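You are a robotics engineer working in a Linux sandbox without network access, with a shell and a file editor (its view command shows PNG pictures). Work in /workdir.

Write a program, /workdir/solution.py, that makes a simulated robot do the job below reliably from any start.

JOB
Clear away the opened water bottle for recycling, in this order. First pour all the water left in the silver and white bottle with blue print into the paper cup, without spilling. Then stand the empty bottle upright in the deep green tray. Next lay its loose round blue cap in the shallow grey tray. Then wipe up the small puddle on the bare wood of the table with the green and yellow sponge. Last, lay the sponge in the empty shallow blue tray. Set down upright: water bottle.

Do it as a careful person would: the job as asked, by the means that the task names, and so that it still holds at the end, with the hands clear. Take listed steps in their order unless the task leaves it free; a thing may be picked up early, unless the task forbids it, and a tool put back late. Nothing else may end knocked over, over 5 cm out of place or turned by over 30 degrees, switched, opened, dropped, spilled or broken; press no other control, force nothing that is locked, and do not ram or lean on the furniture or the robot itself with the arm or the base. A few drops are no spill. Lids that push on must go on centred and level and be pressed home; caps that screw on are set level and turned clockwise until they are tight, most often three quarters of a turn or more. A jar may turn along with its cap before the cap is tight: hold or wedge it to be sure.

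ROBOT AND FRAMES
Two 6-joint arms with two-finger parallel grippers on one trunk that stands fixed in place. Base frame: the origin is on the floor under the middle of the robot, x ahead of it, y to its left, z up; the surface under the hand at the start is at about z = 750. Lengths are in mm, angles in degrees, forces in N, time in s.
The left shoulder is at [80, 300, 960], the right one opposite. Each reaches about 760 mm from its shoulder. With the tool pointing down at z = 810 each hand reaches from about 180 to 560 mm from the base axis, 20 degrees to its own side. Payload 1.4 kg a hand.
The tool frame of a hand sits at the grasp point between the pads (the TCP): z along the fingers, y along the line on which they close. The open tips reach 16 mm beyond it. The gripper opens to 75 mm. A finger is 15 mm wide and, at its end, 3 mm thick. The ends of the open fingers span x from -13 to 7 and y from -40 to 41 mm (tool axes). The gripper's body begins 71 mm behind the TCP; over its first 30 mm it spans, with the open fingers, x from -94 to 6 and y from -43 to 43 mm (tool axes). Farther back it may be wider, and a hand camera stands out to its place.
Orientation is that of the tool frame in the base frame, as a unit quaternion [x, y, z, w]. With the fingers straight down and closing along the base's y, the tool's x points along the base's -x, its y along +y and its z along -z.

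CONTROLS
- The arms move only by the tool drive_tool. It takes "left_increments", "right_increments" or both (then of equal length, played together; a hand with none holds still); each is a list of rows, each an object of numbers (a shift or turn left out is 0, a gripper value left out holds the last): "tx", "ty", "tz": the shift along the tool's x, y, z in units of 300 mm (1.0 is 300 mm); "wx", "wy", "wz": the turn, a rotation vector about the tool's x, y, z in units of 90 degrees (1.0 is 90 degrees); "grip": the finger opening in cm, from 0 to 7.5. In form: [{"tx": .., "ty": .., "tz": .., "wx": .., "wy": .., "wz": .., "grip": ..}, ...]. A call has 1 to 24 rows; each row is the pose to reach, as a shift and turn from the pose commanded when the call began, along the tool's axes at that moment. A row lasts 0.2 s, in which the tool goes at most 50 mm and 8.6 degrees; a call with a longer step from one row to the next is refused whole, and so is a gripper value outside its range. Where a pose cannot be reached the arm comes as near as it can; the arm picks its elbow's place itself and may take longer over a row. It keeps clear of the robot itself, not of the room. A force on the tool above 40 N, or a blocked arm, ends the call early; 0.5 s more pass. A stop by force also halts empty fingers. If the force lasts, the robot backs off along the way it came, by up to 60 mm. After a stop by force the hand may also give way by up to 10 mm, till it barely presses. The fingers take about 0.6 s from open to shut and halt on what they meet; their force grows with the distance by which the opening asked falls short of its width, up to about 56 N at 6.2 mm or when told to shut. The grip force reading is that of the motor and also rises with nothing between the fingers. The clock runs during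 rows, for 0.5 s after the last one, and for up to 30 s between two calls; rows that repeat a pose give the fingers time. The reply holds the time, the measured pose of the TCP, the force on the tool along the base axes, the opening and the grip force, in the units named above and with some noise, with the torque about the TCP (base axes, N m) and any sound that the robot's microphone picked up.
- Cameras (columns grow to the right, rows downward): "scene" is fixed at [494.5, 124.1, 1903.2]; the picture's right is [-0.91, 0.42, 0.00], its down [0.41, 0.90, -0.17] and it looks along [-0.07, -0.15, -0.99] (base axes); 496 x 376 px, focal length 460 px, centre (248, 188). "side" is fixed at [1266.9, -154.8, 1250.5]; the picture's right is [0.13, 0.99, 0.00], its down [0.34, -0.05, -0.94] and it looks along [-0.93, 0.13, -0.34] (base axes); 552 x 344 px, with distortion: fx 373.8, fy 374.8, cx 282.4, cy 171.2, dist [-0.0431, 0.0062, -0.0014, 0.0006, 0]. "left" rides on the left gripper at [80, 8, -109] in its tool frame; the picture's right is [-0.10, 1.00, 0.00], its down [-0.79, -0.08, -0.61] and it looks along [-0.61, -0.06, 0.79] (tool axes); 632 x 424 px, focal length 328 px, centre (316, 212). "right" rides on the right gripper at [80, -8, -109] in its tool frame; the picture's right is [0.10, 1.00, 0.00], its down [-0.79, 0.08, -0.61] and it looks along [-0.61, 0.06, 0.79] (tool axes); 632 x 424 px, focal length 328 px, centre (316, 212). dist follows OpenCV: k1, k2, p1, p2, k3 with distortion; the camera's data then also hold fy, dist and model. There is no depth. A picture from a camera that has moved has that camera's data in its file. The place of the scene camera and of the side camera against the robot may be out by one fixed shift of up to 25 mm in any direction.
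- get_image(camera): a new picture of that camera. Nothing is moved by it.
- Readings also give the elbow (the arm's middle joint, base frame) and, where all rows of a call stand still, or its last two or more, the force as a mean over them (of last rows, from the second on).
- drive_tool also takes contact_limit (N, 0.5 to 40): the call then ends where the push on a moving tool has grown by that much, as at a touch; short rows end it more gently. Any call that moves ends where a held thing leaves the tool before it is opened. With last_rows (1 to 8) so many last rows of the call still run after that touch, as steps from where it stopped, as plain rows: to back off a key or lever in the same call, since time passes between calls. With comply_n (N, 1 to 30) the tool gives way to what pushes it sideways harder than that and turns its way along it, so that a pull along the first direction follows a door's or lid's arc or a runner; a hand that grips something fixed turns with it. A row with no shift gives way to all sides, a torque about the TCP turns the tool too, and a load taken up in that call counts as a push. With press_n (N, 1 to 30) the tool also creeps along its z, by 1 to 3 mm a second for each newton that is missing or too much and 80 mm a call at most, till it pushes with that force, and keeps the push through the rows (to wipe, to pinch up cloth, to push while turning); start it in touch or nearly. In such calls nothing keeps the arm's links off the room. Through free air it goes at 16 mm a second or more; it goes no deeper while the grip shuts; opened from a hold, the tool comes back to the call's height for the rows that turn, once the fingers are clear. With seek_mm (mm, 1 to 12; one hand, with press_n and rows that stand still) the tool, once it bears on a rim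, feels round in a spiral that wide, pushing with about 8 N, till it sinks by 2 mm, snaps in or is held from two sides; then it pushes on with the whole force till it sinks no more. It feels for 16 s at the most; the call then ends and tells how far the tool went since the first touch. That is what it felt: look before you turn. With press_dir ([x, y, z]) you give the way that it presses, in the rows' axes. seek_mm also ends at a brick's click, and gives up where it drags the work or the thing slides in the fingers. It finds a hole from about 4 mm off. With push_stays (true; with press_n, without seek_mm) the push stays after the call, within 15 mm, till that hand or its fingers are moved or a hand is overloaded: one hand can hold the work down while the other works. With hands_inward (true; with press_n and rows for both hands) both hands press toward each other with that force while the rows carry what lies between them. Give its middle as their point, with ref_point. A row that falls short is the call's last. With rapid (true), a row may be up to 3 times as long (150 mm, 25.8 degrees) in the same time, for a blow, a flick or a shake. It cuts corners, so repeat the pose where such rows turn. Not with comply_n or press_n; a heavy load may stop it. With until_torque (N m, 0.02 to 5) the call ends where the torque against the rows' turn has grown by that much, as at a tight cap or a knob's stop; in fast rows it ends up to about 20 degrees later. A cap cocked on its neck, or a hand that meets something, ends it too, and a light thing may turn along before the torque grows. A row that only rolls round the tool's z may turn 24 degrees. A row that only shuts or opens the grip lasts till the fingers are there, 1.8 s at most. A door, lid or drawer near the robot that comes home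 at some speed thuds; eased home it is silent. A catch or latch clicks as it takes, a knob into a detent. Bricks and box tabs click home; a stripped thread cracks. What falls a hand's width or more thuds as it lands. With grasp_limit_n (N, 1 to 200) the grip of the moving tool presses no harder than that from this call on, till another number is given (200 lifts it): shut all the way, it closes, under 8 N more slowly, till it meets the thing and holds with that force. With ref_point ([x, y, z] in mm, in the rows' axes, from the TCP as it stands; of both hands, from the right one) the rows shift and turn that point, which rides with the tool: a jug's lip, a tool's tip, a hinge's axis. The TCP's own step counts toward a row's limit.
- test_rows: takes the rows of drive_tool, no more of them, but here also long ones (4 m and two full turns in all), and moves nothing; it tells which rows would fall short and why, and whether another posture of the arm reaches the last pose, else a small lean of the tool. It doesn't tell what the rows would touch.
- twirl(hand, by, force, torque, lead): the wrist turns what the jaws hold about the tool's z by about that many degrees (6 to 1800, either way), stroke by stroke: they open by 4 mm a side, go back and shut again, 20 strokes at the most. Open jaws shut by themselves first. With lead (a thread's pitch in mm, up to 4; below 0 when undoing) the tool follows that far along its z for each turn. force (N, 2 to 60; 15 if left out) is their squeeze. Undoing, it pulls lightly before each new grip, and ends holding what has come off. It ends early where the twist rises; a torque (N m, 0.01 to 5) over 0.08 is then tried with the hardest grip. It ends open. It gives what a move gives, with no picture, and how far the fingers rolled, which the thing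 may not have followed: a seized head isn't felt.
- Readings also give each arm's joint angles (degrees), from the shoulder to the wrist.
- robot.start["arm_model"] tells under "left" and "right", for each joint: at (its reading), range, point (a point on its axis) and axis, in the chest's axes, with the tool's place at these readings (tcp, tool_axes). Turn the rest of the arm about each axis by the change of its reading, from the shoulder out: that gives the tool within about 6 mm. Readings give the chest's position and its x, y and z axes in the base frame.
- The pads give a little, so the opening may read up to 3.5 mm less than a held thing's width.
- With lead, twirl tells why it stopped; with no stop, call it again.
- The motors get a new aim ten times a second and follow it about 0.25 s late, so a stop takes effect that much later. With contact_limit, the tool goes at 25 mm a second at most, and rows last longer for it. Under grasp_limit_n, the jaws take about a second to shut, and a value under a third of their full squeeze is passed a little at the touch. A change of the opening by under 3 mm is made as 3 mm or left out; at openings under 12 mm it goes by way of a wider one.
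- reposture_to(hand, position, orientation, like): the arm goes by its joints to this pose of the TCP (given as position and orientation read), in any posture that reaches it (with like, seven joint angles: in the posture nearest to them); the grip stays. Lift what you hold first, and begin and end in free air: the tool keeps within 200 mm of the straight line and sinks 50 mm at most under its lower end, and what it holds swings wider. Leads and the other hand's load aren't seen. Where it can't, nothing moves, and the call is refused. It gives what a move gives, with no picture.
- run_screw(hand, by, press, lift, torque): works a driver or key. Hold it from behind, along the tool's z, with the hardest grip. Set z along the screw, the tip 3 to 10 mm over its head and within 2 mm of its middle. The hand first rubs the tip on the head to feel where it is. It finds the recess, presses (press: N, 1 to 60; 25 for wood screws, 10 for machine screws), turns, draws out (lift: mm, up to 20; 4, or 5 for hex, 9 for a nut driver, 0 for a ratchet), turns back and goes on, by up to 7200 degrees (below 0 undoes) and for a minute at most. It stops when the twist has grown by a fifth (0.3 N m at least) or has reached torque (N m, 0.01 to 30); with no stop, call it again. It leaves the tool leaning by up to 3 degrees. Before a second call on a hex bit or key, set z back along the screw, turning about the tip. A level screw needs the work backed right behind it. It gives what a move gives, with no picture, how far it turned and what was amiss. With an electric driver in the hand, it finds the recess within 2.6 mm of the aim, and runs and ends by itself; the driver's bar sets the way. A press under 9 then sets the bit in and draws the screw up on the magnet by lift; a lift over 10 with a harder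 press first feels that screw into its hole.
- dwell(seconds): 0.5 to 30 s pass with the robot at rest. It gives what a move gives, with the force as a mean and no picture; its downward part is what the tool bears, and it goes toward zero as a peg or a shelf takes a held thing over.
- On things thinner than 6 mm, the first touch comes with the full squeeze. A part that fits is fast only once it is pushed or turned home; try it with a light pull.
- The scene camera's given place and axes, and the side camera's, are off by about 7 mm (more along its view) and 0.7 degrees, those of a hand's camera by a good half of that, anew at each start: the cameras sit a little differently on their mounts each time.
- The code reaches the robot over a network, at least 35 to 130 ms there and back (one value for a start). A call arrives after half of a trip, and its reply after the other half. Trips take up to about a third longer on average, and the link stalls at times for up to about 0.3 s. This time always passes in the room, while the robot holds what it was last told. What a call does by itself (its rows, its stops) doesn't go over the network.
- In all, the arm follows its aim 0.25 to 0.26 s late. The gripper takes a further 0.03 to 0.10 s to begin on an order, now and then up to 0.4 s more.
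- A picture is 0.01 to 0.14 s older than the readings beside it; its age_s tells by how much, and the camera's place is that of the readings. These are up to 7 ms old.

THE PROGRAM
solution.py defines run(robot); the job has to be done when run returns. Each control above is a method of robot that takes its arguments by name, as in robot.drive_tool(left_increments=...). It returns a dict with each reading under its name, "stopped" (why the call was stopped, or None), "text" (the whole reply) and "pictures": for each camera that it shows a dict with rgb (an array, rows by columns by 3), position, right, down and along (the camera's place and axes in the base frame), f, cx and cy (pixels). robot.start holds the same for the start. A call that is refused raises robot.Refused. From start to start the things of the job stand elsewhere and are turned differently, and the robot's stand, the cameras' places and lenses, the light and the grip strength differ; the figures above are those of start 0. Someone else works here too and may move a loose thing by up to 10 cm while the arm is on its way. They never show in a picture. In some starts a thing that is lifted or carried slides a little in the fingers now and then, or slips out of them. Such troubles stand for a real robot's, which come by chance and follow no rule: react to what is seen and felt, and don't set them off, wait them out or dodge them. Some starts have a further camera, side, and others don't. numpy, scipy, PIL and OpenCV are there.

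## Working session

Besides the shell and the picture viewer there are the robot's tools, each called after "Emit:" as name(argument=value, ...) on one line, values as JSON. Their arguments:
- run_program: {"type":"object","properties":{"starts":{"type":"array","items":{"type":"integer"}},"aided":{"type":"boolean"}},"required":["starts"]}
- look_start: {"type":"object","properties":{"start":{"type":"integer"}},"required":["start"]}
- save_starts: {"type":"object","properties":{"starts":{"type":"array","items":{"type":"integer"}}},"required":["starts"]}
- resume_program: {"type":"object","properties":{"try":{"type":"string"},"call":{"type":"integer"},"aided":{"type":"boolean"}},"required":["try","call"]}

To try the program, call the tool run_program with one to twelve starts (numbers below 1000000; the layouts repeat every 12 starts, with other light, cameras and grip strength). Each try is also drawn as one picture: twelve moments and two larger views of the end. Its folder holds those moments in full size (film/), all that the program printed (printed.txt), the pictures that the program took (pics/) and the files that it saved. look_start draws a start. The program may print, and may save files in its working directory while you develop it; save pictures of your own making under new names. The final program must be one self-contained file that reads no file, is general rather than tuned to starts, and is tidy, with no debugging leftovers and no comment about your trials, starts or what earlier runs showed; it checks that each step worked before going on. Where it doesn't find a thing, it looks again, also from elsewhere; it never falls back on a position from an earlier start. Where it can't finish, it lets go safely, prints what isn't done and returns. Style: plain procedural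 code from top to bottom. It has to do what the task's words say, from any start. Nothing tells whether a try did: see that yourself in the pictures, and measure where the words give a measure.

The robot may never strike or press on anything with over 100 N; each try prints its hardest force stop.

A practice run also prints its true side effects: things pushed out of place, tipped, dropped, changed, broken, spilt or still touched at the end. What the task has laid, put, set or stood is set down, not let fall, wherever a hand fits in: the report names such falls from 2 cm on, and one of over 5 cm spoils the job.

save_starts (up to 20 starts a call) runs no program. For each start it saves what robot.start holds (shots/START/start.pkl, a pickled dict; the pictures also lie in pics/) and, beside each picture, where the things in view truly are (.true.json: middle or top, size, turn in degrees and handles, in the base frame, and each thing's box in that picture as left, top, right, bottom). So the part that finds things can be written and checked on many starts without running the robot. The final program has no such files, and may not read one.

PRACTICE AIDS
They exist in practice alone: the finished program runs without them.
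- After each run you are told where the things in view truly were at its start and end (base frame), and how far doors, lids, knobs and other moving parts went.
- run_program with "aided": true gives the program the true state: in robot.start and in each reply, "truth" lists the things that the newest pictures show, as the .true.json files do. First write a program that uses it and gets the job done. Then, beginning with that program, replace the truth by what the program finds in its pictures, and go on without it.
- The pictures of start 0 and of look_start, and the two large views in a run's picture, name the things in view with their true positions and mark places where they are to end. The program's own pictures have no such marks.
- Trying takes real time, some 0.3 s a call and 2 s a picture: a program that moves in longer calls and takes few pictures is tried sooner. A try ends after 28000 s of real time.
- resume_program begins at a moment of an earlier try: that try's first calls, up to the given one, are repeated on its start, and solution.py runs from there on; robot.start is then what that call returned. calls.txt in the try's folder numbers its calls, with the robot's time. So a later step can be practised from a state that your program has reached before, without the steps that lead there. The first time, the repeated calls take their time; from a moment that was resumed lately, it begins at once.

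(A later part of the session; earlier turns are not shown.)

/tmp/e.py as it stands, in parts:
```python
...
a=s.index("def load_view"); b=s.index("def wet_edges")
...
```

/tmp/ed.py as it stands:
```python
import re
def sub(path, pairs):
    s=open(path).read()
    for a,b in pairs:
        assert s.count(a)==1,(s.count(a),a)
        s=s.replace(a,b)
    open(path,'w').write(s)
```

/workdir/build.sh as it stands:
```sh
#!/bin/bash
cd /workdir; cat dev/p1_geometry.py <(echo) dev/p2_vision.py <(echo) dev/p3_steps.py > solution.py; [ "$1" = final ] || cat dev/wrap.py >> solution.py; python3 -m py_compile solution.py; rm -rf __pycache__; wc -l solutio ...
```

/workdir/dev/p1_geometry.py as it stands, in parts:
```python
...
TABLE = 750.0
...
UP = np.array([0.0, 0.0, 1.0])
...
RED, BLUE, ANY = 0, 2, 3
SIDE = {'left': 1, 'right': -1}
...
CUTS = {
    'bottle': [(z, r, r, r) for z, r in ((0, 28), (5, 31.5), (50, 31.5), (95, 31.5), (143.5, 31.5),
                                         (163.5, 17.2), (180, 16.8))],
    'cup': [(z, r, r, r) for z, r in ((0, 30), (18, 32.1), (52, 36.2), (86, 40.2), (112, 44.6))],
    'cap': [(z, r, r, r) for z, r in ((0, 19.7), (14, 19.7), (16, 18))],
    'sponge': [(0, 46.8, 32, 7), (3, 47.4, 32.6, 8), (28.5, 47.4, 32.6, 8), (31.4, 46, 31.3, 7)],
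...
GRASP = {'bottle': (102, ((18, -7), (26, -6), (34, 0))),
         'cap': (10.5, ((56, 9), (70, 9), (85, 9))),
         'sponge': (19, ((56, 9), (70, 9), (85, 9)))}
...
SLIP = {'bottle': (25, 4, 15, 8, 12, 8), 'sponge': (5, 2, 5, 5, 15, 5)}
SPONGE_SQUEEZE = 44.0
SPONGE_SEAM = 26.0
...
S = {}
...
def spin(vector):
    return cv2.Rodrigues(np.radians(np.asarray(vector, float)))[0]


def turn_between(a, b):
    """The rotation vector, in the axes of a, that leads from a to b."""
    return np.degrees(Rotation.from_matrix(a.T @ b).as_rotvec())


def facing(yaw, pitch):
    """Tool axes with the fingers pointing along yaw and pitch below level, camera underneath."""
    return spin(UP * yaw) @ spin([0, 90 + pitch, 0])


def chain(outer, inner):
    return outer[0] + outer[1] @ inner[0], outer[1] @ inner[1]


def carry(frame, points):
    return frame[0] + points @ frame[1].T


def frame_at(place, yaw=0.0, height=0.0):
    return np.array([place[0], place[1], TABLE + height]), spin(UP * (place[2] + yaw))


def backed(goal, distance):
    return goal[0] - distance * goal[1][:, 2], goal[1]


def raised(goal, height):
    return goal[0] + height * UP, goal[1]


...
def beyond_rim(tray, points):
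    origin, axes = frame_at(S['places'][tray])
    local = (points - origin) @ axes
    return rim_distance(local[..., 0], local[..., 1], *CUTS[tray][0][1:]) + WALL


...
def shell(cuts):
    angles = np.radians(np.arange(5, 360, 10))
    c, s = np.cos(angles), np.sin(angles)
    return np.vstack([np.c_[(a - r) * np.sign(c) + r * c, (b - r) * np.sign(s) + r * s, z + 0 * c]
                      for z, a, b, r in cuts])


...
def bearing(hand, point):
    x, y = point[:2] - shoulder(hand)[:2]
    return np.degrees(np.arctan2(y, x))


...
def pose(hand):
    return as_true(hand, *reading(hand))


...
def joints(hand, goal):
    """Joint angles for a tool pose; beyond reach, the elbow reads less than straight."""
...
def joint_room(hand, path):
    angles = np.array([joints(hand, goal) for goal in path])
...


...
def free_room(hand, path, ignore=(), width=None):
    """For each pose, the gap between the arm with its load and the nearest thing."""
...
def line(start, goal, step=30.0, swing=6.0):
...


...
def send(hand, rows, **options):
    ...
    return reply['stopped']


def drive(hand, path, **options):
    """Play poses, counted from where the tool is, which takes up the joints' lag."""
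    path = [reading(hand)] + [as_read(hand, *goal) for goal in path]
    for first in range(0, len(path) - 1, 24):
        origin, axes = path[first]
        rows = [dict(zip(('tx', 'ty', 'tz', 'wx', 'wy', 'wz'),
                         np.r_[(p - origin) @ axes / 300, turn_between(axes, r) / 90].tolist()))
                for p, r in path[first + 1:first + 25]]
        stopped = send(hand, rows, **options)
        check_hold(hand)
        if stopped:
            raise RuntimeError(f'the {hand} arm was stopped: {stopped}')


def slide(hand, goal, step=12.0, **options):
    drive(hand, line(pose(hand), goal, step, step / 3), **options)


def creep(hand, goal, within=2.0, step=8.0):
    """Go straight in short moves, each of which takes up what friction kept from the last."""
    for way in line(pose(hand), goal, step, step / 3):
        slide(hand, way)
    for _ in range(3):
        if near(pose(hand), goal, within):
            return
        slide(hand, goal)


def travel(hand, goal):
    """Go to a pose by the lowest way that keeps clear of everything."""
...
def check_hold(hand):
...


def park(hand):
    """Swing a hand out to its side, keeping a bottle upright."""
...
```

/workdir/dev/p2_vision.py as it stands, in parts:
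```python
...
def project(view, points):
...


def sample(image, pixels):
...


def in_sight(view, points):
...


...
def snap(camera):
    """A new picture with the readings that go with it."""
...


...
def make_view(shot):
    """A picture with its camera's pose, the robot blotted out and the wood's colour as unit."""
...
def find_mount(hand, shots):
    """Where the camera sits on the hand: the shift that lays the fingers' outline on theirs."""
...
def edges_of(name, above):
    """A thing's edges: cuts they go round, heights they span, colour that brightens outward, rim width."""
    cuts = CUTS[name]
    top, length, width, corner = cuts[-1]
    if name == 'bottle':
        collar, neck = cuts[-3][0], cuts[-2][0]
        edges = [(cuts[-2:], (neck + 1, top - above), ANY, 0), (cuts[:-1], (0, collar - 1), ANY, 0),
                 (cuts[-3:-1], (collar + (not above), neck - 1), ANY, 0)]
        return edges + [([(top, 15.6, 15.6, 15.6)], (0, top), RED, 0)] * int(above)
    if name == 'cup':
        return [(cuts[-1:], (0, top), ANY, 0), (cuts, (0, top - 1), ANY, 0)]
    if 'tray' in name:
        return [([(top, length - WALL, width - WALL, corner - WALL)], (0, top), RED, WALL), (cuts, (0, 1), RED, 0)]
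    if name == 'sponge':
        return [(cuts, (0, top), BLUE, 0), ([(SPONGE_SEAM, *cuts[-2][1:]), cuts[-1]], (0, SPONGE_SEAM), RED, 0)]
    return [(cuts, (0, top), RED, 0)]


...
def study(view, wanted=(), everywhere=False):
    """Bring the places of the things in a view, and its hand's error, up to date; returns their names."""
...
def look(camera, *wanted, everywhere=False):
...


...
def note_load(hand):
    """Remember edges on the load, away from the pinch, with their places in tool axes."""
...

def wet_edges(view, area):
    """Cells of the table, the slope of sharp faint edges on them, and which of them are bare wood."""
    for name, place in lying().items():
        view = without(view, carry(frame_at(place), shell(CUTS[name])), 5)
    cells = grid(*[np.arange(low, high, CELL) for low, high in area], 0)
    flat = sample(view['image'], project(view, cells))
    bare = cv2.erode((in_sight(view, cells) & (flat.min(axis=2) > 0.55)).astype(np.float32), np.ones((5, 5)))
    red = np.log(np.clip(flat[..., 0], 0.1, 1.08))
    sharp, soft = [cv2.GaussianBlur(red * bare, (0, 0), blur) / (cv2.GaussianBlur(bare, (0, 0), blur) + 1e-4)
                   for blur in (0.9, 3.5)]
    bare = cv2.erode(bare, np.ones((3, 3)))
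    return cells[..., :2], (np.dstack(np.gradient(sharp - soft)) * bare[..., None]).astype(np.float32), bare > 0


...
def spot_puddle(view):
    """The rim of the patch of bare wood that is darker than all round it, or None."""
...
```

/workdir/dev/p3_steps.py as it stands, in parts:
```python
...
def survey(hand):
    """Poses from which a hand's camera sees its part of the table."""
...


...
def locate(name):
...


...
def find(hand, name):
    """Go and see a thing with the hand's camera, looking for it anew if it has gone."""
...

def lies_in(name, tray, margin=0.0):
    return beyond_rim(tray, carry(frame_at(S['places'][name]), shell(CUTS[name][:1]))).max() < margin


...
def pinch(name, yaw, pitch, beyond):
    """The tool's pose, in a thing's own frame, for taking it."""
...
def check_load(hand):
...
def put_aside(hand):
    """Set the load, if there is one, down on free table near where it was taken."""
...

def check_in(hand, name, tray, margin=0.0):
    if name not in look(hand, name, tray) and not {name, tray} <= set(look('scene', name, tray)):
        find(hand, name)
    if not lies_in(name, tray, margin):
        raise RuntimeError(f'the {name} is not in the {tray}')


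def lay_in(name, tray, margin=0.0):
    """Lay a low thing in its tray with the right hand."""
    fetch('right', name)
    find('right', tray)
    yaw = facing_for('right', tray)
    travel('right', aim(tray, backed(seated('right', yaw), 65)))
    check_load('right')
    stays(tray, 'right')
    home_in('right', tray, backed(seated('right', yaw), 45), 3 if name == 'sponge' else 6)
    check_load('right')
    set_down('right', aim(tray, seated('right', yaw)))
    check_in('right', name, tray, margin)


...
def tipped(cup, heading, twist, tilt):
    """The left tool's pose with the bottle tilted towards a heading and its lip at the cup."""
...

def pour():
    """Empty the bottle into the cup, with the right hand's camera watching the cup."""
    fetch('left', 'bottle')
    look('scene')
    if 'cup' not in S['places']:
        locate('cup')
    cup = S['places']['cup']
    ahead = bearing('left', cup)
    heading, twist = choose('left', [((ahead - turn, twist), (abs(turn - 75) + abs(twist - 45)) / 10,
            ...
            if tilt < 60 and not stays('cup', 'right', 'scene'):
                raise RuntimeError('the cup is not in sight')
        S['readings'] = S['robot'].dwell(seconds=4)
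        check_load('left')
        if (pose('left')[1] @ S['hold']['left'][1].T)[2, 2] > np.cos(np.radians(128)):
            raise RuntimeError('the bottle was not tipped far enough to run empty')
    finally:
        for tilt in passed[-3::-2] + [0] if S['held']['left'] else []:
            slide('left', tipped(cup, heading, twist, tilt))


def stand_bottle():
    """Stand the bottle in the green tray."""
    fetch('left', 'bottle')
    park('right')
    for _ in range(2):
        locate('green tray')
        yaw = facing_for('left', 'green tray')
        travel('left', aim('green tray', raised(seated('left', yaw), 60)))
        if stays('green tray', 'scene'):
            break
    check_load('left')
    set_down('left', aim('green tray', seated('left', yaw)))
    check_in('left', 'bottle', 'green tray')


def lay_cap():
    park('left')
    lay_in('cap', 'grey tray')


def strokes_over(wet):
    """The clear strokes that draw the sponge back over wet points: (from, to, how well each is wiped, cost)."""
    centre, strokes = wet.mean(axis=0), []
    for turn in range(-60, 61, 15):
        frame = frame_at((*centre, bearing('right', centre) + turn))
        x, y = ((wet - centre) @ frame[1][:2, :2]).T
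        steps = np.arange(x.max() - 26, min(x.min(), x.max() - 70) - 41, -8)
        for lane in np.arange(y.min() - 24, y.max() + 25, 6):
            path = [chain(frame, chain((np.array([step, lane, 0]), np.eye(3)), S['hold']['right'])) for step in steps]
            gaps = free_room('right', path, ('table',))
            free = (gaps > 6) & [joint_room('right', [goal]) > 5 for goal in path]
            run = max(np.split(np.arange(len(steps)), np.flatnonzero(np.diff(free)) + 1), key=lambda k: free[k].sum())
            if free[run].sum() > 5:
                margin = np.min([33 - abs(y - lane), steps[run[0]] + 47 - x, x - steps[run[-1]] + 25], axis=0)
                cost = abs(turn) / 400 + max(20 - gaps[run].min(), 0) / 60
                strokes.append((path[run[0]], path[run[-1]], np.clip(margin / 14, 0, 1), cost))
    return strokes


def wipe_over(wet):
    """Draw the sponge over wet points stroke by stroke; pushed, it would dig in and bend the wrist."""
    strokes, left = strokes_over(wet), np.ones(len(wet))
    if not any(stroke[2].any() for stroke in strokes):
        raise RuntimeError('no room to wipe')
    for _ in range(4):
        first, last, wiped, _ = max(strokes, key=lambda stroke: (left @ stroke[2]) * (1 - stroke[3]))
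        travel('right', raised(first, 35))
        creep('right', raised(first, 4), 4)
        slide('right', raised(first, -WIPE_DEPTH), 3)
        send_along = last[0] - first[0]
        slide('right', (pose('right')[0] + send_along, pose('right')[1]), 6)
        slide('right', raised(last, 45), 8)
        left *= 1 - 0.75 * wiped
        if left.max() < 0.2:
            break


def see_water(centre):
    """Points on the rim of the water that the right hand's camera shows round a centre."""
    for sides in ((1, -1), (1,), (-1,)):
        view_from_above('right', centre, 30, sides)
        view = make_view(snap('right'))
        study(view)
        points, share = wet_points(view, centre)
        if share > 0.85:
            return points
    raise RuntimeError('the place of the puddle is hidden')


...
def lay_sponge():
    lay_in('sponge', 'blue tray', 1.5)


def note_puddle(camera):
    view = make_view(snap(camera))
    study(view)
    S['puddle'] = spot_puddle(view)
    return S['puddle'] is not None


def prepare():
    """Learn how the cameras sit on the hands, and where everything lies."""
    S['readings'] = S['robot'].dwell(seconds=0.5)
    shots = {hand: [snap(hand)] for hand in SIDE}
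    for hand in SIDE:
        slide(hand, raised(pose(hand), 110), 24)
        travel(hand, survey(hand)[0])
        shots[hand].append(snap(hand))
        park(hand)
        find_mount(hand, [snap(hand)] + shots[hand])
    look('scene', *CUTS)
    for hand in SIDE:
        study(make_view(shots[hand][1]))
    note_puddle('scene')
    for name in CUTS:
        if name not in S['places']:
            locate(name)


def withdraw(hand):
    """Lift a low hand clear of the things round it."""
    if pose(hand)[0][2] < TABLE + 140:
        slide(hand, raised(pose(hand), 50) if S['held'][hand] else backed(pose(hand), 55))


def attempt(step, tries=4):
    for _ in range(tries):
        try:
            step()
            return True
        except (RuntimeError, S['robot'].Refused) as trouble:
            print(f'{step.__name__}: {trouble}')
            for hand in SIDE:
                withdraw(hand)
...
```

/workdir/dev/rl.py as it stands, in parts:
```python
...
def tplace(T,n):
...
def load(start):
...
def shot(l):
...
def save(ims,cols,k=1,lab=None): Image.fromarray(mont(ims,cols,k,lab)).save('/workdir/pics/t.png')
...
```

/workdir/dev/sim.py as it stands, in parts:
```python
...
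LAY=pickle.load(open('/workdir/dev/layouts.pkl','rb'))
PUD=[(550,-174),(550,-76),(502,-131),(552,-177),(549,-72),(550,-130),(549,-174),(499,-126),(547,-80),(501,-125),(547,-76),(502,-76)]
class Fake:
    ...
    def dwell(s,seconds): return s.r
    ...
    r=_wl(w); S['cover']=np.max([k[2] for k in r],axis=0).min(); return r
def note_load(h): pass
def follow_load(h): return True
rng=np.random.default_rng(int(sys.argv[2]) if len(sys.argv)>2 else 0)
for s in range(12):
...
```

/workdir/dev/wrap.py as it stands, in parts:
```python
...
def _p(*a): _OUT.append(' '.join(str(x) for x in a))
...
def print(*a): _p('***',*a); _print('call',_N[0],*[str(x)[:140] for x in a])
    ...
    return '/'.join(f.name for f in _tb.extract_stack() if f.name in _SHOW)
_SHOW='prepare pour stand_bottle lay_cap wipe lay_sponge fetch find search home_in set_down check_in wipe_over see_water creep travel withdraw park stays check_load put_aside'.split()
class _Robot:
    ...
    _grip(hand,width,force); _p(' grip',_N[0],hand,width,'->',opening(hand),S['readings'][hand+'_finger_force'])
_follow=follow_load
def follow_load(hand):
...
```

```bash
cd /workdir && cat > dev/tseat.py <<'EOF'
from rl import *
import os
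for d in sys.argv[1:]:
    L=load(os.path.basename(d))
    idx=[i for i,l in enumerate(L) if l['who'].startswith('lay_sponge/check_in')]
    for i in idx:
        l=L[i]; shot(l); T=L[min(i+1,len(L)-1)]['truth']; sp,tr=tplace(l['truth'],'sponge'),tplace(l['truth'],'blue tray')
        P=S['places']; p,R=pose('right'); yaw=np.degrees(np.arctan2(R[1,2],R[0,2])); A=spin(UP*yaw)[:2,:2]
        rel=lambda a,b: np.r_[(a-b)[:2]@A,(a[2]-b[2]+90)%180-90]
        P2=L[i+1]['S']['places']
        print(d[5:],i,'true',rel(sp,tr),'z',l['truth']['sponge']['centre'][2],'believed',rel(P['sponge'],P['blue tray']),'seen',rel(P2['sponge'],P2['blue tray']),'hold',S['hold']['right'][0],turn_between(S['hold']['right'][1],facing(0,56)))
EOF
./py dev/tseat.py runs/007* runs/008*; ./py dev/rep.py runs/008_start38 runs/008_start30
```

```text
007_start25 114 true [0.2 1.4 0.5] z 768.0 believed [ 0.2  0.2 -0.1] seen [-1.1  1.3  0.9] hold [-4.1  0.  27.8] [0.  0.3 0.3]
007_start28 116 true [ 1.  -0.3  1.1] z 768.0 believed [-0.2  1.4 -0.3] seen [-0.4 -0.6  0.1] hold [-4.2  0.  25.8] [-0.3 -0.   0. ]
008_start30 106 true [ 0.3 -1.4 -3.1] z 768.0 believed [ 0.5 -1.  -0.1] seen [-0.7 -1.2 -1.4] hold [-5.  -0.7 30.2] [-0.9 -0.  -0.8]
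008_start31 100 true [ 2.9 -3.1 -0.7] z 768.0 believed [ 2.4 -0.4 -0. ] seen [ 0.8 -2.3 -0.8] hold [-6.4 -0.1 31.8] [ 0.1  2.3 -0.7]
008_start33 120 true [2.7 2.4 0.3] z 771.0 believed [ 1.6  2.1 -0.2] seen [-0.8  0.5  0.9] hold [-4.6  0.  32.4] [0.2 0.9 1.6]
008_start34 101 true [ 2.2 -0.2  0.1] z 768.0 believed [ 0.9 -0.5  0.1] seen [ 1.4 -0.   0.6] hold [-3.4  0.  29.6] [ 0.4 -0.5 -0.1]
008_start35 101 true [ 1.7 -1.4  0.9] z 768.0 believed [ 0.9 -0.7  0.1] seen [ 1.1 -1.1  1. ] hold [-6.8  0.4 32.7] [-0.   3.2  1.2]
008_start38 106 true [ 2.  -0.1  0.5] z 768.0 believed [ 0.4  0.  -0.1] seen [ 1.  -0.   0.6] hold [-4.5 -0.  32.6] [0.7 0.9 1.5]
== 008_start38
  wet ['scene 290 1.0', 'right 342 1.0', 'right 0 1.0'] strokes 4
  load ['94 wipe/check_load 0.54 [-1,0,4,0,1,0]'] min 0.66 0.51
   true move cup [-1.  5.  0.] at 91 wipe/wipe_over+x since call 244 to 251
== 008_start30
  wet ['scene 346 1.0', 'right 489 1.0', 'right 0 1.0'] strokes 4
  load ['101 lay_sponge/check_load 0.56 [-2,-1,5,1,1,1]'] min 0.75 0.54
```

```bash
cd /workdir && cat > dev/tcup.py <<'EOF'
from rl import *
import os
ims=[];lab=[]
for d in sys.argv[1:]:
    L=load(os.path.basename(d))
    idx=[i for i,l in enumerate(L) if l['who']=='pour+x']
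    for i in [idx[k] for k in (1,4,5,6,7,8,10,len(idx)-1)]:
        s=shot(L[i]); v=make_view(s); c=project(v,frame_at(S['places']['cup'],0,112)[0][None])[0].astype(int)
        im=np.pad(s[1]['rgb'],((120,120),(120,120),(0,0)))[c[1]+20:c[1]+220,c[0]+40:c[0]+200]
        ims.append(im); lab.append(f"{d[-2:]}:{i} {np.degrees(np.arccos((pose('left')[1]@S['hold']['left'][1].T)[2,2])):.0f}")
save(ims,8,1,lab)
EOF
rm -f pics/t.png; ./py dev/tcup.py runs/008_start3[0134]
```

```text
(no output)
```

View /workdir/pics/t.png

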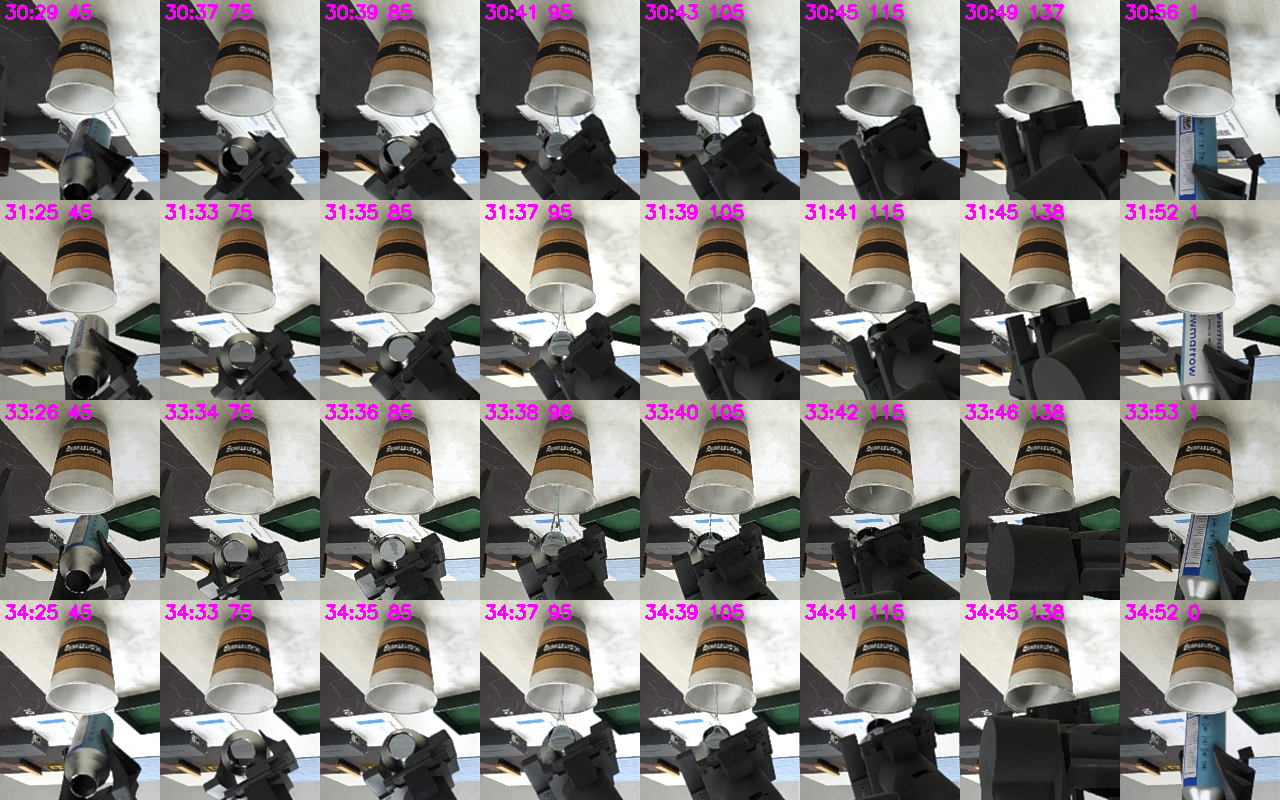

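```bash
cd /workdir && cat > dev/tcup2.py <<'EOF'
from rl import *
import os
ims=[];lab=[]
for d in sys.argv[1:]:
    L=load(os.path.basename(d))
    idx=[i for i,l in enumerate(L) if l['camera']=='scene']
    first=[i for i in idx if L[i]['who']=='pour'][0]; after=[i for i in idx if L[i]['who'].startswith('stand_bottle')][0]
    for i in (idx[1],first,after,idx[-1]):
        s=shot(L[i]); v=make_view(s); c=project(v,frame_at(S['places']['cup'],0,112)[0][None])[0].astype(int)
        im=cv2.resize(np.pad(s[1]['rgb'],((40,40),(40,40),(0,0)))[c[1]+14:c[1]+66,c[0]+14:c[0]+66],None,fx=3,fy=3,interpolation=cv2.INTER_CUBIC)
        ims.append(im); lab.append(f"{d[-2:]}:{i}")
save(ims,8,1,lab)
EOF
rm -f pics/t.png; ./py dev/tcup2.py runs/008_start*
```

```text
(no output)
```

View /workdir/pics/t.png

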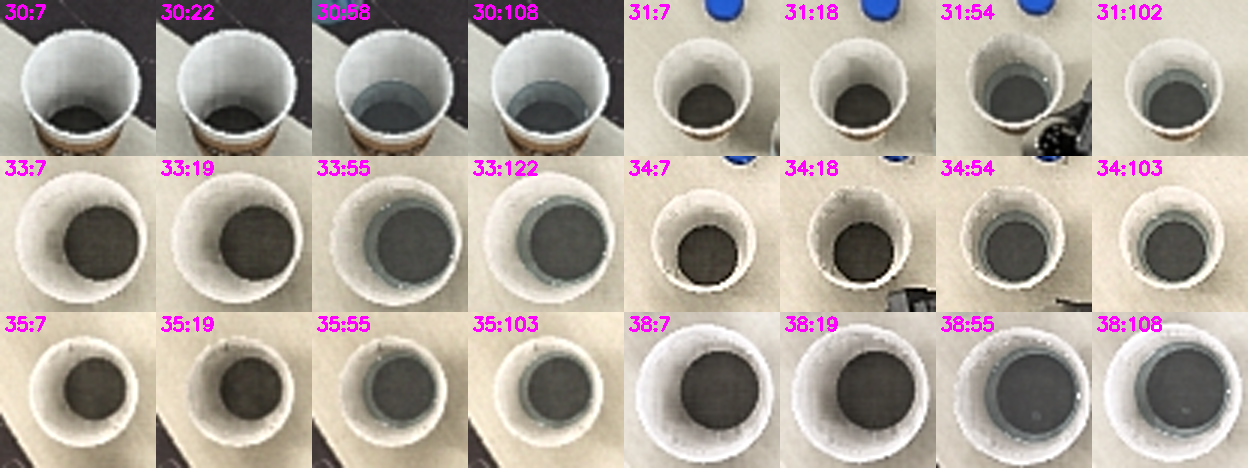

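```bash
cd /workdir && cat > dev/tcup3.py <<'EOF'
from rl import *
import os
def blue(view):
    frame=frame_at(S['places']['cup']); top=CUTS['cup'][-1][0]
    mouth=carry(frame,np.vstack([shell([(top,r,r,r)]) for r in range(8,40,5)]))
    rim=carry(frame,shell([(top,42,42,42)]))
    if in_sight(view,mouth).mean()<.95: return None
    px,pr=sample(view['image'],project(view,mouth)),sample(view['image'],project(view,rim))
    px=px/np.median(pr,axis=0)
    sight=mouth-view['at']; low=mouth+sight*((top-15)/-sight[:,2:])
    deep=np.linalg.norm(low[:,:2]-frame[0][:2],axis=1)<29
    if deep.sum()<5: return (deep.sum(),0,0)
    m=px[deep].mean(axis=0)
    return deep.sum(),round(float(m.mean()),2),round(float((m[2]-m[0])/m.mean()),2)
for d in sys.argv[1:]:
    L=load(os.path.basename(d))
    idx=[i for i,l in enumerate(L) if l['camera']=='scene' and 'cup' in l['S']['places']]
    a=[i for i in idx if L[i]['who'].startswith('pour')][:2]; b=[i for i in idx if not L[i]['who'].startswith(('pour','prep'))]
    f=lambda ii:[' '.join(map(str,r)) for r in [blue(make_view(shot(L[i]))) for i in ii] if r]
    print(d[5:],f(a),f(b[:1]+b[-2:]))
EOF
./py dev/tcup3.py runs/008_start* runs/007_start*; ls runs | tr '\n' ' '
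```

```text
008_start30 ['33 0.25 -0.07', '33 0.25 -0.07'] ['34 0.31 0.07', '34 0.32 0.06', '34 0.32 0.06']
008_start31 ['107 0.31 -0.08', '107 0.3 -0.08'] ['107 0.36 0.05', '107 0.36 0.05']
008_start33 ['139 0.27 -0.13', '139 0.26 -0.13'] ['138 0.34 0.03', '140 0.34 0.01', '139 0.34 0.0']
008_start34 ['144 0.27 -0.14', '144 0.25 -0.13'] ['144 0.37 0.02', '144 0.32 0.01', '145 0.33 0.01']
008_start35 ['143 0.28 -0.15', '143 0.26 -0.13'] ['144 0.35 0.0', '143 0.33 -0.02', '143 0.33 -0.02']
008_start38 ['142 0.27 -0.13', '142 0.26 -0.12'] ['142 0.34 0.03', '144 0.34 0.01', '144 0.33 0.01']
007_start25 ['142 0.34 -0.15', '142 0.34 -0.16'] ['142 0.41 0.04', '142 0.37 -0.03', '142 0.37 -0.03']
007_start26 ['124 0.26 -0.11', '124 0.25 -0.11'] ['124 0.34 0.05']
007_start27 ['27 0.28 -0.07', '27 0.27 -0.07'] ['28 0.36 0.06']
007_start28 ['137 0.29 -0.14', '137 0.29 -0.14'] ['137 0.35 0.02', '136 0.33 0.01', '136 0.33 0.01']
007_start29 ['89 0.36 -0.16', '89 0.36 -0.17'] ['89 0.36 -0.01', '89 0.37 -0.04', '89 0.37 -0.03']
007_start32 ['145 0.27 -0.13', '145 0.27 -0.12'] ['145 0.31 0.03', '145 0.32 0.01', '145 0.32 0.02']
002_start0 003_start0 004_start0 005_start12 005_start13 005_start14 005_start15 005_start16 005_start17 005_start18 005_start19 005_start20 005_start21 005_start22 005_start23 006_start24 007_start25 007_start26 007_start27 007_start28 007_start29 007_start32 008_start30 008_start31 008_start33 008_start34 008_start35 008_start38 
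```

```bash
cd /workdir && cat > dev/e20.py <<'EOF'
from ed import sub
sub('dev/p1_geometry.py',[
("def drive(hand, path, **options):","def drive(hand, path):"),
("stopped = send(hand, rows, **options)","stopped = send(hand, rows)"),
("""def slide(hand, goal, step=12.0, **options):
    drive(hand, line(pose(hand), goal, step, step / 3), **options)""","""def slide(hand, goal, step=12.0):
    drive(hand, line(pose(hand), goal, step, step / 3))"""),
("SPONGE_SQUEEZE = 44.0","""# The last heights over its place to which a load is sent, so that it bears there before it is let go.
BEDDING = {'bottle': (-5,), 'cap': (), 'sponge': (-6, 1)}
HOME = {'bottle': 'green tray', 'cap': 'grey tray', 'sponge': 'blue tray'}
SPONGE_SQUEEZE = 44.0"""),
])
sub('dev/p2_vision.py',[
("def wet_edges(view, area):",'''def cup_tint():
    """How blue the cup's floor looks from above, against its rim; None if the floor is hidden."""
    view = make_view(snap('scene'))
    if 'cup' not in study(view):
        return None
    frame, top = frame_at(S['places']['cup']), CUTS['cup'][-1][0]
    mouth = carry(frame, shell([(top, r, r, r) for r in range(8, 40, 5)]))
    sight = mouth - view['at']
    floor = np.linalg.norm((mouth - sight * (top - 15) / sight[:, 2:] - frame[0])[:, :2], axis=1) < 29
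    if floor.sum() < 12 or not in_sight(view, mouth).all():
        return None
    rim = sample(view['image'], project(view, carry(frame, shell([(top, 42, 42, 42)]))))
    colour = sample(view['image'], project(view, mouth[floor])).mean(axis=0) / np.median(rim, axis=0)
    return (colour[BLUE] - colour[RED]) / colour.mean()


def wet_edges(view, area):'''),
])
s=open('dev/p3_steps.py').read()
a=s.index("def note_puddle(camera):")
s=s[:a]+'''def note_puddle(camera):
    view = make_view(snap(camera))
    study(view)
    S['puddle'] = spot_puddle(view)
    return S['puddle'] is not None


def prepare():
    """Learn how the cameras sit on the hands, and where everything lies."""
    S['readings'] = S['robot'].dwell(seconds=0.5)
    shots = {hand: [snap(hand)] for hand in SIDE}
    for hand in SIDE:
        slide(hand, raised(pose(hand), 110), 24)
        travel(hand, survey(hand)[0])
        shots[hand].append(snap(hand))
        park(hand)
        find_mount(hand, [snap(hand)] + shots[hand])
    look('scene', *CUTS)
    for hand in SIDE:
        study(make_view(shots[hand][1]))
    note_puddle('scene')
    for name in CUTS:
        if name not in S['places']:
            locate(name)
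    S['dry'] = cup_tint()


def clear_hands():
    for hand in SIDE:
        put_aside(hand)
        park(hand)


def confirm():
    """With the hands clear, see that the three things are still in their trays."""
    clear_hands()
    seen = look('scene', *HOME, *HOME.values())
    for name, hand, step in (('bottle', 'left', stand_bottle), ('cap', 'right', lay_cap),
                             ('sponge', 'right', lay_sponge)):
        if not {name, HOME[name]} <= set(seen) or not is_home(name):
            find(hand, HOME[name])
            find(hand, name)
            if not is_home(name):
                step()
            park(hand)


def withdraw():
    """Lift low hands clear of the things round them."""
    for hand in SIDE:
        check_hold(hand)
        if pose(hand)[0][2] < TABLE + 140:
            slide(hand, raised(pose(hand), 50) if S['held'][hand] else backed(pose(hand), 55))


def attempt(step, tries=5, after_trouble=False):
    for _ in range(tries):
        try:
            if after_trouble:
                withdraw()
            step()
            return True
        except Exception as trouble:
            print(f'{step.__name__}: {trouble}')
            after_trouble = True
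    return False


def run(robot):
    S.update({'robot': robot, 'readings': robot.start, 'chest': np.array(robot.start['chest position']),
              'places': {}, 'puddle': None, 'dry': None, 'wood': {}, 'mount': {}, 'hold': {}, 'marks': {},
              'held': dict.fromkeys(SIDE), 'doubt': {'scene': (0.1, 0.01), 'left': (18, 2.5), 'right': (18, 2.5)},
              'shift': {hand: np.zeros(3) for hand in SIDE}, 'tilt': {hand: np.zeros(3) for hand in SIDE}})
    steps = [prepare, pour, stand_bottle, lay_cap, wipe, lay_sponge, confirm]
    while steps and attempt(steps[0]):
        steps.pop(0)
    if steps:
        attempt(clear_hands, after_trouble=True)
        print('Not done:', ', '.join(step.__name__ for step in steps))
    else:
        print('All done.')
'''
open('dev/p3_steps.py','w').write(s)
sub('dev/p3_steps.py',[
('''def lies_in(name, tray, margin=0.0):
    return beyond_rim(tray, carry(frame_at(S['places'][name]), shell(CUTS[name][:1]))).max() < margin
''','''def is_home(name, margin=9.0):
    return beyond_rim(HOME[name], carry(frame_at(S['places'][name]), shell(CUTS[name][:1]))).max() < margin
'''),
("""    if name == 'bottle':
        slide(hand, raised(goal, -5), 3)
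""","""    for height in BEDDING[name]:
        slide(hand, raised(goal, height), 3)
"""),
('''def check_in(hand, name, tray, margin=0.0):
    if name not in look(hand, name, tray) and not {name, tray} <= set(look('scene', name, tray)):
        find(hand, name)
    if not lies_in(name, tray, margin):
        raise RuntimeError(f'the {name} is not in the {tray}')


def lay_in(name, tray, margin=0.0):
    """Lay a low thing in its tray with the right hand."""
''','''def check_in(hand, name):
    tray = HOME[name]
    if name not in look(hand, name, tray) and not {name, tray} <= set(look('scene', name, tray)):
        find(hand, name)
    if not is_home(name, 9 if name == 'sponge' else 1):
        raise RuntimeError(f'the {name} is not in the {tray}')


def lay_in(name):
    """Lay a low thing in its tray with the right hand."""
    tray = HOME[name]
'''),
("    check_in('right', name, tray, margin)","    check_in('right', name)"),
("check_in('left', 'bottle', 'green tray')","check_in('left', 'bottle')"),
("lay_in('cap', 'grey tray')","lay_in('cap')"),
("""    lay_in('sponge', 'blue tray', 1.5)
""",'''    """Lay the sponge in the blue tray, and once more if it has come to lie on the rim."""
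    lay_in('sponge')
    if not is_home('sponge', 2.5):
        lay_in('sponge')
'''),
("""            slide('left', tipped(cup, heading, twist, tilt))

""",'''            slide('left', tipped(cup, heading, twist, tilt))
    check_water()

'''),
("def pour():",'''def check_water():
    """See from above that the cup's floor has taken on the blue cast of water."""
    for hand in ('right', 'left'):
        park(hand)
        tint = cup_tint()
        if tint is not None:
            if S['dry'] is not None and tint < S['dry'] + 0.04:
                raise RuntimeError('no water is seen in the cup')
            return


def pour():'''),
("""            gaps = free_room('right', path, ('table',))
""","""            gaps = np.minimum(free_room('right', path, ('table',)),
                              free_room('right', path, ('table', *HOME.values())) - 8)
"""),
("""    if not any(stroke[2].any() for stroke in strokes):
        raise RuntimeError('no room to wipe')
    for _ in range(4):
""","""    for _ in range(4 if any(stroke[2].any() for stroke in strokes) else 0):
"""),
("""        send_along = last[0] - first[0]
        slide('right', (pose('right')[0] + send_along, pose('right')[1]), 6)
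        slide('right', raised(last, 45), 8)
""","""        position, axes = pose('right')
        slide('right', (position + last[0] - first[0], axes), 6)
        slide('right', raised(pose('right'), 55), 8)
"""),
("if share > 0.85:","if share > 0.8:"),
("""    for _ in range(3):
        wipe_over(wet)
        check_load('right')
        wet = see_water(centre)
        if len(wet) == 0:
""","""    for specks in (0, 0, 30):
        wipe_over(wet)
        check_load('right')
        wet = see_water(centre)
        if len(wet) <= specks:
"""),
])
sub('dev/wrap.py',[("_SHOW='prepare","_SHOW='confirm check_water clear_hands prepare"),
("_follow=follow_load","""_tint=cup_tint
def cup_tint():
    r=_tint(); _p('  tint',r); return r
_follow=follow_load""")])
sub('dev/sim.py',[("def note_load(h): pass","def note_load(h): pass\ndef cup_tint(): return None\n_lg=let_go")])
EOF
./py dev/e20.py && ./build.sh && time ./py dev/sim.py 0
```

```text
1374 solution.py
All done.
0  rows 757 room 1 {'pour': 12, 'tilt': 10, 'wipe': 25, 'lay_sponge': -11} cover 1.0 3
All done.
1  rows 783 room 4 {'pour': 21, 'tilt': 8, 'lay_cap': 24, 'lay_sponge': -11} cover 1.0 3
All done.
2  rows 793 room 4 {'pour': 21, 'tilt': 13, 'wipeT': 16, 'wipe': 10, 'lay_sponge': -11} cover 1.0 3
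All done.
3  rows 809 room 2 {'pour': 13, 'tilt': 3, 'wipe': 19, 'lay_sponge': -11} cover 1.0 3
All done.
4  rows 778 room 2 {'pour': 21, 'tilt': 11, 'wipe': 25, 'lay_sponge': -11} cover 1.0 3
All done.
5  rows 777 room 3 {'pour': 13, 'tilt': 3, 'wipeT': 22, 'wipe': 18, 'lay_sponge': -11} cover 1.0 3
All done.
6  rows 789 room 2 {'pour': 13, 'tilt': 3, 'lay_sponge': -11} cover 1.0 3
All done.
7  rows 757 room 4 {'pour': 21, 'tilt': 11, 'lay_cap': 22, 'wipe': 20, 'lay_sponge': -11} cover 1.0 3
All done.
8  rows 781 room 2 {'pour': 21, 'tilt': 9, 'wipe': 12, 'lay_sponge': -11} cover 1.0 3
All done.
9  rows 761 room 4 {'pour': 21, 'tilt': 12, 'wipe': 12, 'lay_sponge': -11} cover 1.0 3
All done.
10  rows 761 room 4 {'pour': 21, 'tilt': 10, 'wipe': 20, 'lay_sponge': -11} cover 1.0 3
All done.
11  rows 754 room 4 {'pour': 21, 'tilt': 10, 'lay_sponge': -11} cover 1.0 3
real	0m35.466s
user	0m35.255s
sys	0m0.197s
```

```bash
cd /workdir && (./py dev/sim.py 1 1 > /tmp/s1.txt 2>&1 & ./py dev/sim.py 1 2 > /tmp/s2.txt 2>&1; wait); (./py dev/sim.py 1 3 > /tmp/s3.txt 2>&1 & ./py dev/sim.py 1 4 > /tmp/s4.txt 2>&1; wait); cat /tmp/s[1-4].txt | grep -v "All done" | sed "s/, 'lay_sponge': -11//; s/rows [0-9]* //" | uniq | cut -c1-170
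```

```text
0 blue tray[ 452.1 -414.6] room 1 {'pour': 12, 'tilt': 10, 'wipe': 25} cover 1.0 4
1 cap[370.5 -13.1] room 4 {'pour': 21, 'tilt': 8, 'lay_cap': 11} cover 1.0 4
2 grey tray[ 554.7 -306.3] room 4 {'pour': 21, 'tilt': 13, 'wipeT': 17, 'wipe': 18} cover 1.0 4
3 bottle[484.6  51. ] room 2 {'pour': 13, 'tilt': 3, 'wipe': 19} cover 1.0 4
4 bottle[458.4 207. ] room 2 {'pour': 21, 'tilt': 15, 'wipe': 25} cover 1.0 4
5 cap[467.7   1.6] room 3 {'pour': 13, 'tilt': 3, 'lay_cap': 9, 'wipeT': 22, 'wipe': 18} cover 1.0 4
6 blue tray[ 403.6 -422.3] room 2 {'pour': 13, 'tilt': 3} cover 1.0 4
7 sponge[ 386.3 -215.7] room 4 {'pour': 21, 'tilt': 11, 'wipe': 20} cover 1.0 4
8 green tray[527.9 429.2] room 2 {'pour': 21, 'tilt': 9, 'wipe': 12} cover 1.0 4
9 green tray[380.1 319.4] room 4 {'pour': 21, 'tilt': 12, 'wipe': 12} cover 1.0 4
10 bottle[567.6 128.1] room 4 {'pourT': 16, 'pour': 6, 'tilt': 10, 'wipe': 20} cover 1.0 4
11 green tray[436.3 390.5] room 4 {'pour': 21, 'tilt': 11} cover 1.0 4
pour: no room or reach to pour
Not done: pour, stand_bottle, lay_cap, wipe, lay_sponge, confirm
0 cup[538.6  87.6] room 1 {'pour': -4, 'clear_handsT': -3, 'tilt': 9, 'clear_hands': -1} cover 0 2
1 grey tray[ 612.3 -192.9] room 4 {'pour': 21, 'tilt': 8, 'lay_cap': 24, 'wipe': 21} cover 1.0 4
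2 cap[398.6   3.5] room 4 {'pour': 21, 'tilt': 13, 'wipeT': 16, 'wipe': 10} cover 1.0 4
3 green tray[419. 282.] room 2 {'pour': 13, 'tilt': 3, 'wipe': 19} cover 1.0 4
4 blue tray[ 362.6 -304.8] room 2 {'pour': 21, 'tilt': 11, 'wipe': 25} cover 1.0 4
lay_sponge: no room or reach to reach the blue tray
Not done: lay_sponge, confirm
5 blue tray[ 618.2 -453.7] room 3 {'pour': 13, 'tilt': 3, 'wipeT': 22, 'wipe': 18, 'clear_hands': -11} cover 1.0 4
6 sponge[ 369.9 -268.5] room 2 {'pour': 13, 'tilt': 3} cover 1.0 4
7 blue tray[ 413.4 -379.7] room 4 {'pour': 21, 'tilt': 11, 'lay_cap': 22, 'wipe': 20} cover 1.0 4
8 green tray[481.6 331. ] room 2 {'pour': 21, 'tilt': 9, 'wipe': 12} cover 1.0 4
9 cap[394.1 -24.9] room 4 {'pour': 21, 'tilt': 12, 'lay_cap': 22, 'wipe': 12} cover 1.0 4
10 green tray[471.9 303.2] room 4 {'pour': 12, 'tilt': 10, 'wipe': 20} cover 1.0 4
11 cup[542.3 134.8] room 4 {'pourT': 24, 'pour': 18, 'tilt': 9} cover 1.0 4
0 bottle[539.5 123.1] room 1 {'pourT': 25, 'pour': 12, 'tilt': 10, 'wipe': 25} cover 1.0 4
1 cap[360.8   6.1] room 4 {'pour': 21, 'tilt': 8} cover 1.0 4
2 blue tray[ 360.6 -381.5] room 4 {'pour': 21, 'tilt': 13, 'wipeT': 16, 'wipe': 10} cover 1.0 4
3 bottle[405.   88.9] room 2 {'pour': 13, 'tilt': 8, 'wipe': 19} cover 1.0 4
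4 green tray[367.9 378.8] room 2 {'pour': 21, 'tilt': 9, 'wipe': 25} cover 1.0 4
5 green tray[518.9 411.7] room 3 {'pour': 13, 'tilt': 3, 'wipeT': 22, 'wipe': 18} cover 1.0 4
6 cap[ 458.  -121.1] room 2 {'pour': 13, 'tilt': 3} cover 1.0 4
7 green tray[385.4 477.5] room 4 {'pour': 21, 'tilt': 11, 'lay_cap': 22, 'wipe': 20} cover 1.0 3
8 grey tray[ 574.8 -256.1] room 2 {'pour': 21, 'tilt': 9, 'wipeT': 22, 'wipe': 20} cover 1.0 3
9 blue tray[ 433.8 -456.4] room 4 {'pour': 21, 'tilt': 12, 'wipe': 12} cover 1.0 3
10 cup[574.8  51. ] room 4 {'pour': 13, 'tilt': 3, 'wipeT': 22, 'wipe': 18} cover 1.0 3
11 green tray[430.3 397.3] room 4 {'pour': 21, 'tilt': 11} cover 1.0 3
0 cup[491.8  -1.6] room 1 {'pour': 21, 'tilt': 12, 'wipe': 25} cover 1.0 5
1 blue tray[ 489.3 -364.8] room 4 {'pour': 21, 'tilt': 8, 'lay_cap': 24} cover 1.0 4
2 cap[393.4  18.9] room 4 {'pour': 21, 'tilt': 13, 'wipeT': 16, 'wipe': 10} cover 1.0 5
3 cap[ 485.3 -126.9] room 2 {'pour': 13, 'tilt': 3, 'lay_cap': 17, 'wipe': 19} cover 1.0 4
4 green tray[499.6 416. ] room 2 {'pour': 21, 'tilt': 9, 'wipe': 25} cover 1.0 4
5 sponge[ 356.5 -246. ] room 3 {'pour': 13, 'tilt': 3, 'wipeT': 22, 'wipe': 18} cover 1.0 4
6 sponge[ 413.4 -217. ] room 2 {'pour': 13, 'tilt': 3} cover 1.0 4
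7 blue tray[ 414.5 -376.5] room 4 {'pour': 21, 'tilt': 11, 'lay_cap': 22, 'wipe': 20} cover 1.0 3
8 blue tray[ 395.5 -348.5] room 2 {'pour': 21, 'tilt': 9, 'wipe': 12} cover 1.0 3
9 grey tray[ 549.3 -332.9] room 4 {'pour': 21, 'tilt': 12, 'wipe': 12} cover 1.0 3
10 green tray[379.1 371.9] room 4 {'pour': 21, 'tilt': 10, 'wipe': 20} cover 1.0 3
11 cup[558.6  66.9] room 4 {'pour': 21, 'tilt': 8} cover 1.0 3
```

```bash
cd /workdir && cat > dev/simcase.py <<'EOF'
import sys
src=open('/workdir/dev/sim.py').read(); exec(src[:src.index("rng=np.random")])
s=int(sys.argv[1]); PL={k:v.astype(float) for k,v in LAY[s][0].items()}; PU=np.array(PUD[s]); PL[sys.argv[2]][:2]=float(sys.argv[3]),float(sys.argv[4])
print(PL)
_ch=choose
def choose(hand,options,ignore,what,width=None):
    try: r=_ch(hand,options,ignore,what,width); print(what,'ok',r[0] if what.startswith('take') else r if what=='pour' else ''); return r
    except RuntimeError:
        print(what,sorted([(round(joint_room(hand,p)),round(free_room(hand,p,ignore,width).min()),c if np.ndim(cost)==0 and not isinstance(c,tuple) or what=='pour' else '') for c,cost,p in options],key=lambda r:-min(r[:2]))[:5],S['hold'][hand][0]); raise SystemExit
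r=Fake(LAY[s][1]); run(r)
EOF
./py dev/simcase.py 0 cup 538.6 87.6; ./py dev/simcase.py 5 "blue tray" 618.2 -453.7 | tail -1
```

```text
{'bottle': array([579., 146.,   0.]), 'cup': array([538.6,  87.6,   0. ]), 'cap': array([ 410., -100.,    0.]), 'sponge': array([ 390. , -242. ,  167.1]), 'green tray': array([ 531.,  292., -101.]), 'grey tray': array([ 599., -306.,  176.]), 'blue tray': array([ 421., -358.,  177.])}
look ok 
take the bottle ok 43.46294284448065
pour [(-20, 35, (np.float64(-128.94138105660596), 90)), (-20, 50, (np.float64(-143.94138105660596), 90)), (-21, 50, (np.float64(-143.94138105660596), 75)), (-24, 33, (np.float64(-113.94138105660596), 30)), (-26, 35, (np.float64(-128.94138105660596), 75))] [  0.   0. 102.]
reach the blue tray [(-29, 47, 180), (-62, 124, 0)] [-5.  -0.  26.5]
```

```bash
cd /workdir && cat > dev/reach.py <<'EOF'
import sys
src=open('/workdir/dev/sim.py').read(); exec(src[:src.index("rng=np.random")])
S.update(chest=np.array([0,0,960.]),shift={h:np.zeros(3) for h in SIDE},tilt={h:np.zeros(3) for h in SIDE},places={},held=dict.fromkeys(SIDE),hold={},readings=LAY[0][1])
for s in range(12): print(s,{k:v.round().astype(int).tolist() for k,v in LAY[s][0].items()})
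for pitch in (45,56,70):
  print('pitch',pitch)
  for x in (560,600,640):
    print(x,[[round(joint_room('right',[chain(frame_at((x,y,yaw),0,2),pinch('sponge',0,pitch,9))])) for yaw in(-30,0,30)] for y in (-250,-350,-450)])
print(joints('right',chain(frame_at((618,-454,10),0,2),pinch('sponge',0,56,9))))
S['held']['left']='bottle'
for way in GRASP['bottle'][1]:
    S['hold']['left']=pinch('bottle',0,*way); out=[]
    for c in [(x,y) for x in (400,480,560,620) for y in (-100,0,100)]:
        cup=np.array([*c,0.]); S['places']={'cup':cup}; ahead=bearing('left',cup)
        out.append(max((round(joint_room('left',[tipped(cup,ahead-t,w,tilt) for tilt in (0,45,70,90,115,138)])),t,w) for t in range(30,121,15) for w in range(15,91,15)))
    print(way,out)
EOF
./py dev/reach.py
```

```text
0 {'bottle': [579, 146, 0], 'cup': [475, 46, 0], 'cap': [410, -100, 0], 'sponge': [390, -242, 167], 'green tray': [531, 292, -101], 'grey tray': [599, -306, 176], 'blue tray': [421, -358, 177]}
1 {'bottle': [443, 144, 0], 'cup': [579, 118, 0], 'cap': [410, 0, 0], 'sponge': [393, -96, 132], 'green tray': [485, 362, 178], 'grey tray': [596, -233, 7], 'blue tray': [464, -269, 234]}
2 {'bottle': [547, 147, 0], 'cup': [507, -10, 0], 'cap': [360, -50, 0], 'sponge': [374, -151, -168], 'green tray': [447, 283, 88], 'grey tray': [540, -250, -90], 'blue tray': [379, -327, -88]}
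3 {'bottle': [442, 3, 0], 'cup': [594, -19, 0], 'cap': [410, -100, 0], 'sponge': [430, -201, -97], 'green tray': [459, 250, -173], 'grey tray': [590, -300, -90], 'blue tray': [416, -355, 10]}
4 {'bottle': [513, 222, 0], 'cup': [526, 63, 0], 'cap': [410, 0, 0], 'sponge': [407, -127, -101], 'green tray': [453, 364, -3], 'grey tray': [587, -300, -87], 'blue tray': [443, -319, -73]}
5 {'bottle': [421, 177, 0], 'cup': [553, -1, 0], 'cap': [410, -50, 0], 'sponge': [454, -245, 128], 'green tray': [438, 396, -45], 'grey tray': [600, -264, 6], 'blue tray': [557, -401, 88]}
6 {'bottle': [449, 90, 0], 'cup': [599, 23, 0], 'cap': [410, -100, 0], 'sponge': [445, -260, 122], 'green tray': [456, 302, 93], 'grey tray': [594, -363, 10], 'blue tray': [446, -433, 217]}
7 {'bottle': [420, 127, 0], 'cup': [450, 21, 0], 'cap': [360, -50, 0], 'sponge': [340, -156, 126], 'green tray': [411, 397, 41], 'grey tray': [540, -250, -90], 'blue tray': [495, -380, 182]}
8 {'bottle': [482, 174, 0], 'cup': [545, 53, 0], 'cap': [410, 0, 0], 'sponge': [384, -151, 141], 'green tray': [534, 339, 179], 'grey tray': [546, -197, -79], 'blue tray': [448, -356, 269]}
9 {'bottle': [530, 165, 0], 'cup': [489, 0, 0], 'cap': [360, -50, 0], 'sponge': [382, -209, -173], 'green tray': [465, 326, -64], 'grey tray': [542, -282, 179], 'blue tray': [400, -425, 105]}
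10 {'bottle': [555, 178, 0], 'cup': [499, 67, 0], 'cap': [410, 0, 0], 'sponge': [405, -127, -175], 'green tray': [439, 357, 9], 'grey tray': [590, -200, -90], 'blue tray': [449, -270, 68]}
11 {'bottle': [546, 230, 0], 'cup': [511, 108, 0], 'cap': [360, 0, 0], 'sponge': [354, -125, 93], 'green tray': [419, 439, 133], 'grey tray': [548, -220, -88], 'blue tray': [385, -329, 192]}
pitch 45
560 [[59, 63, 67], [67, 63, 59], [70, 71, 53]]
600 [[60, 72, 68], [68, 72, 60], [66, 66, 50]]
640 [[49, 60, 55], [55, 60, 49], [51, 51, 32]]
pitch 56
560 [[65, 72, 69], [69, 72, 65], [65, 64, 53]]
600 [[50, 58, 55], [55, 58, 50], [50, 50, 36]]
640 [[31, 41, 36], [36, 41, 31], [30, 30, 7]]
pitch 70
560 [[46, 50, 48], [48, 50, 46], [40, 40, 33]]
600 [[24, 30, 27], [27, 30, 24], [15, 15, 0]]
640 [[-18, -15, -16], [-16, -15, -18], [-23, -23, -28]]
[-18.3  60.3  63.5  25.5  74.6 -24.1]
(18, -7) [(17, 75, 30), (17, 75, 30), (17, 75, 30), (3, 75, 45), (17, 75, 30), (17, 75, 30), (1, 75, 45), (3, 75, 45), (17, 75, 30), (-17, 105, 90), (2, 75, 45), (3, 75, 45)]
(26, -6) [(9, 75, 30), (10, 75, 30), (11, 75, 30), (-10, 75, 45), (9, 75, 30), (10, 75, 30), (-12, 75, 45), (-10, 75, 45), (7, 75, 30), (-20, 105, 90), (-12, 75, 45), (-10, 75, 45)]
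(34, 0) [(-19, 120, 90), (-9, 90, 15), (-1, 90, 15), (-11, 120, 90), (-21, 120, 90), (-14, 90, 15), (-19, 105, 90), (-11, 120, 90), (-17, 120, 90), (-27, 90, 90), (-19, 105, 90), (-11, 120, 90)]
```

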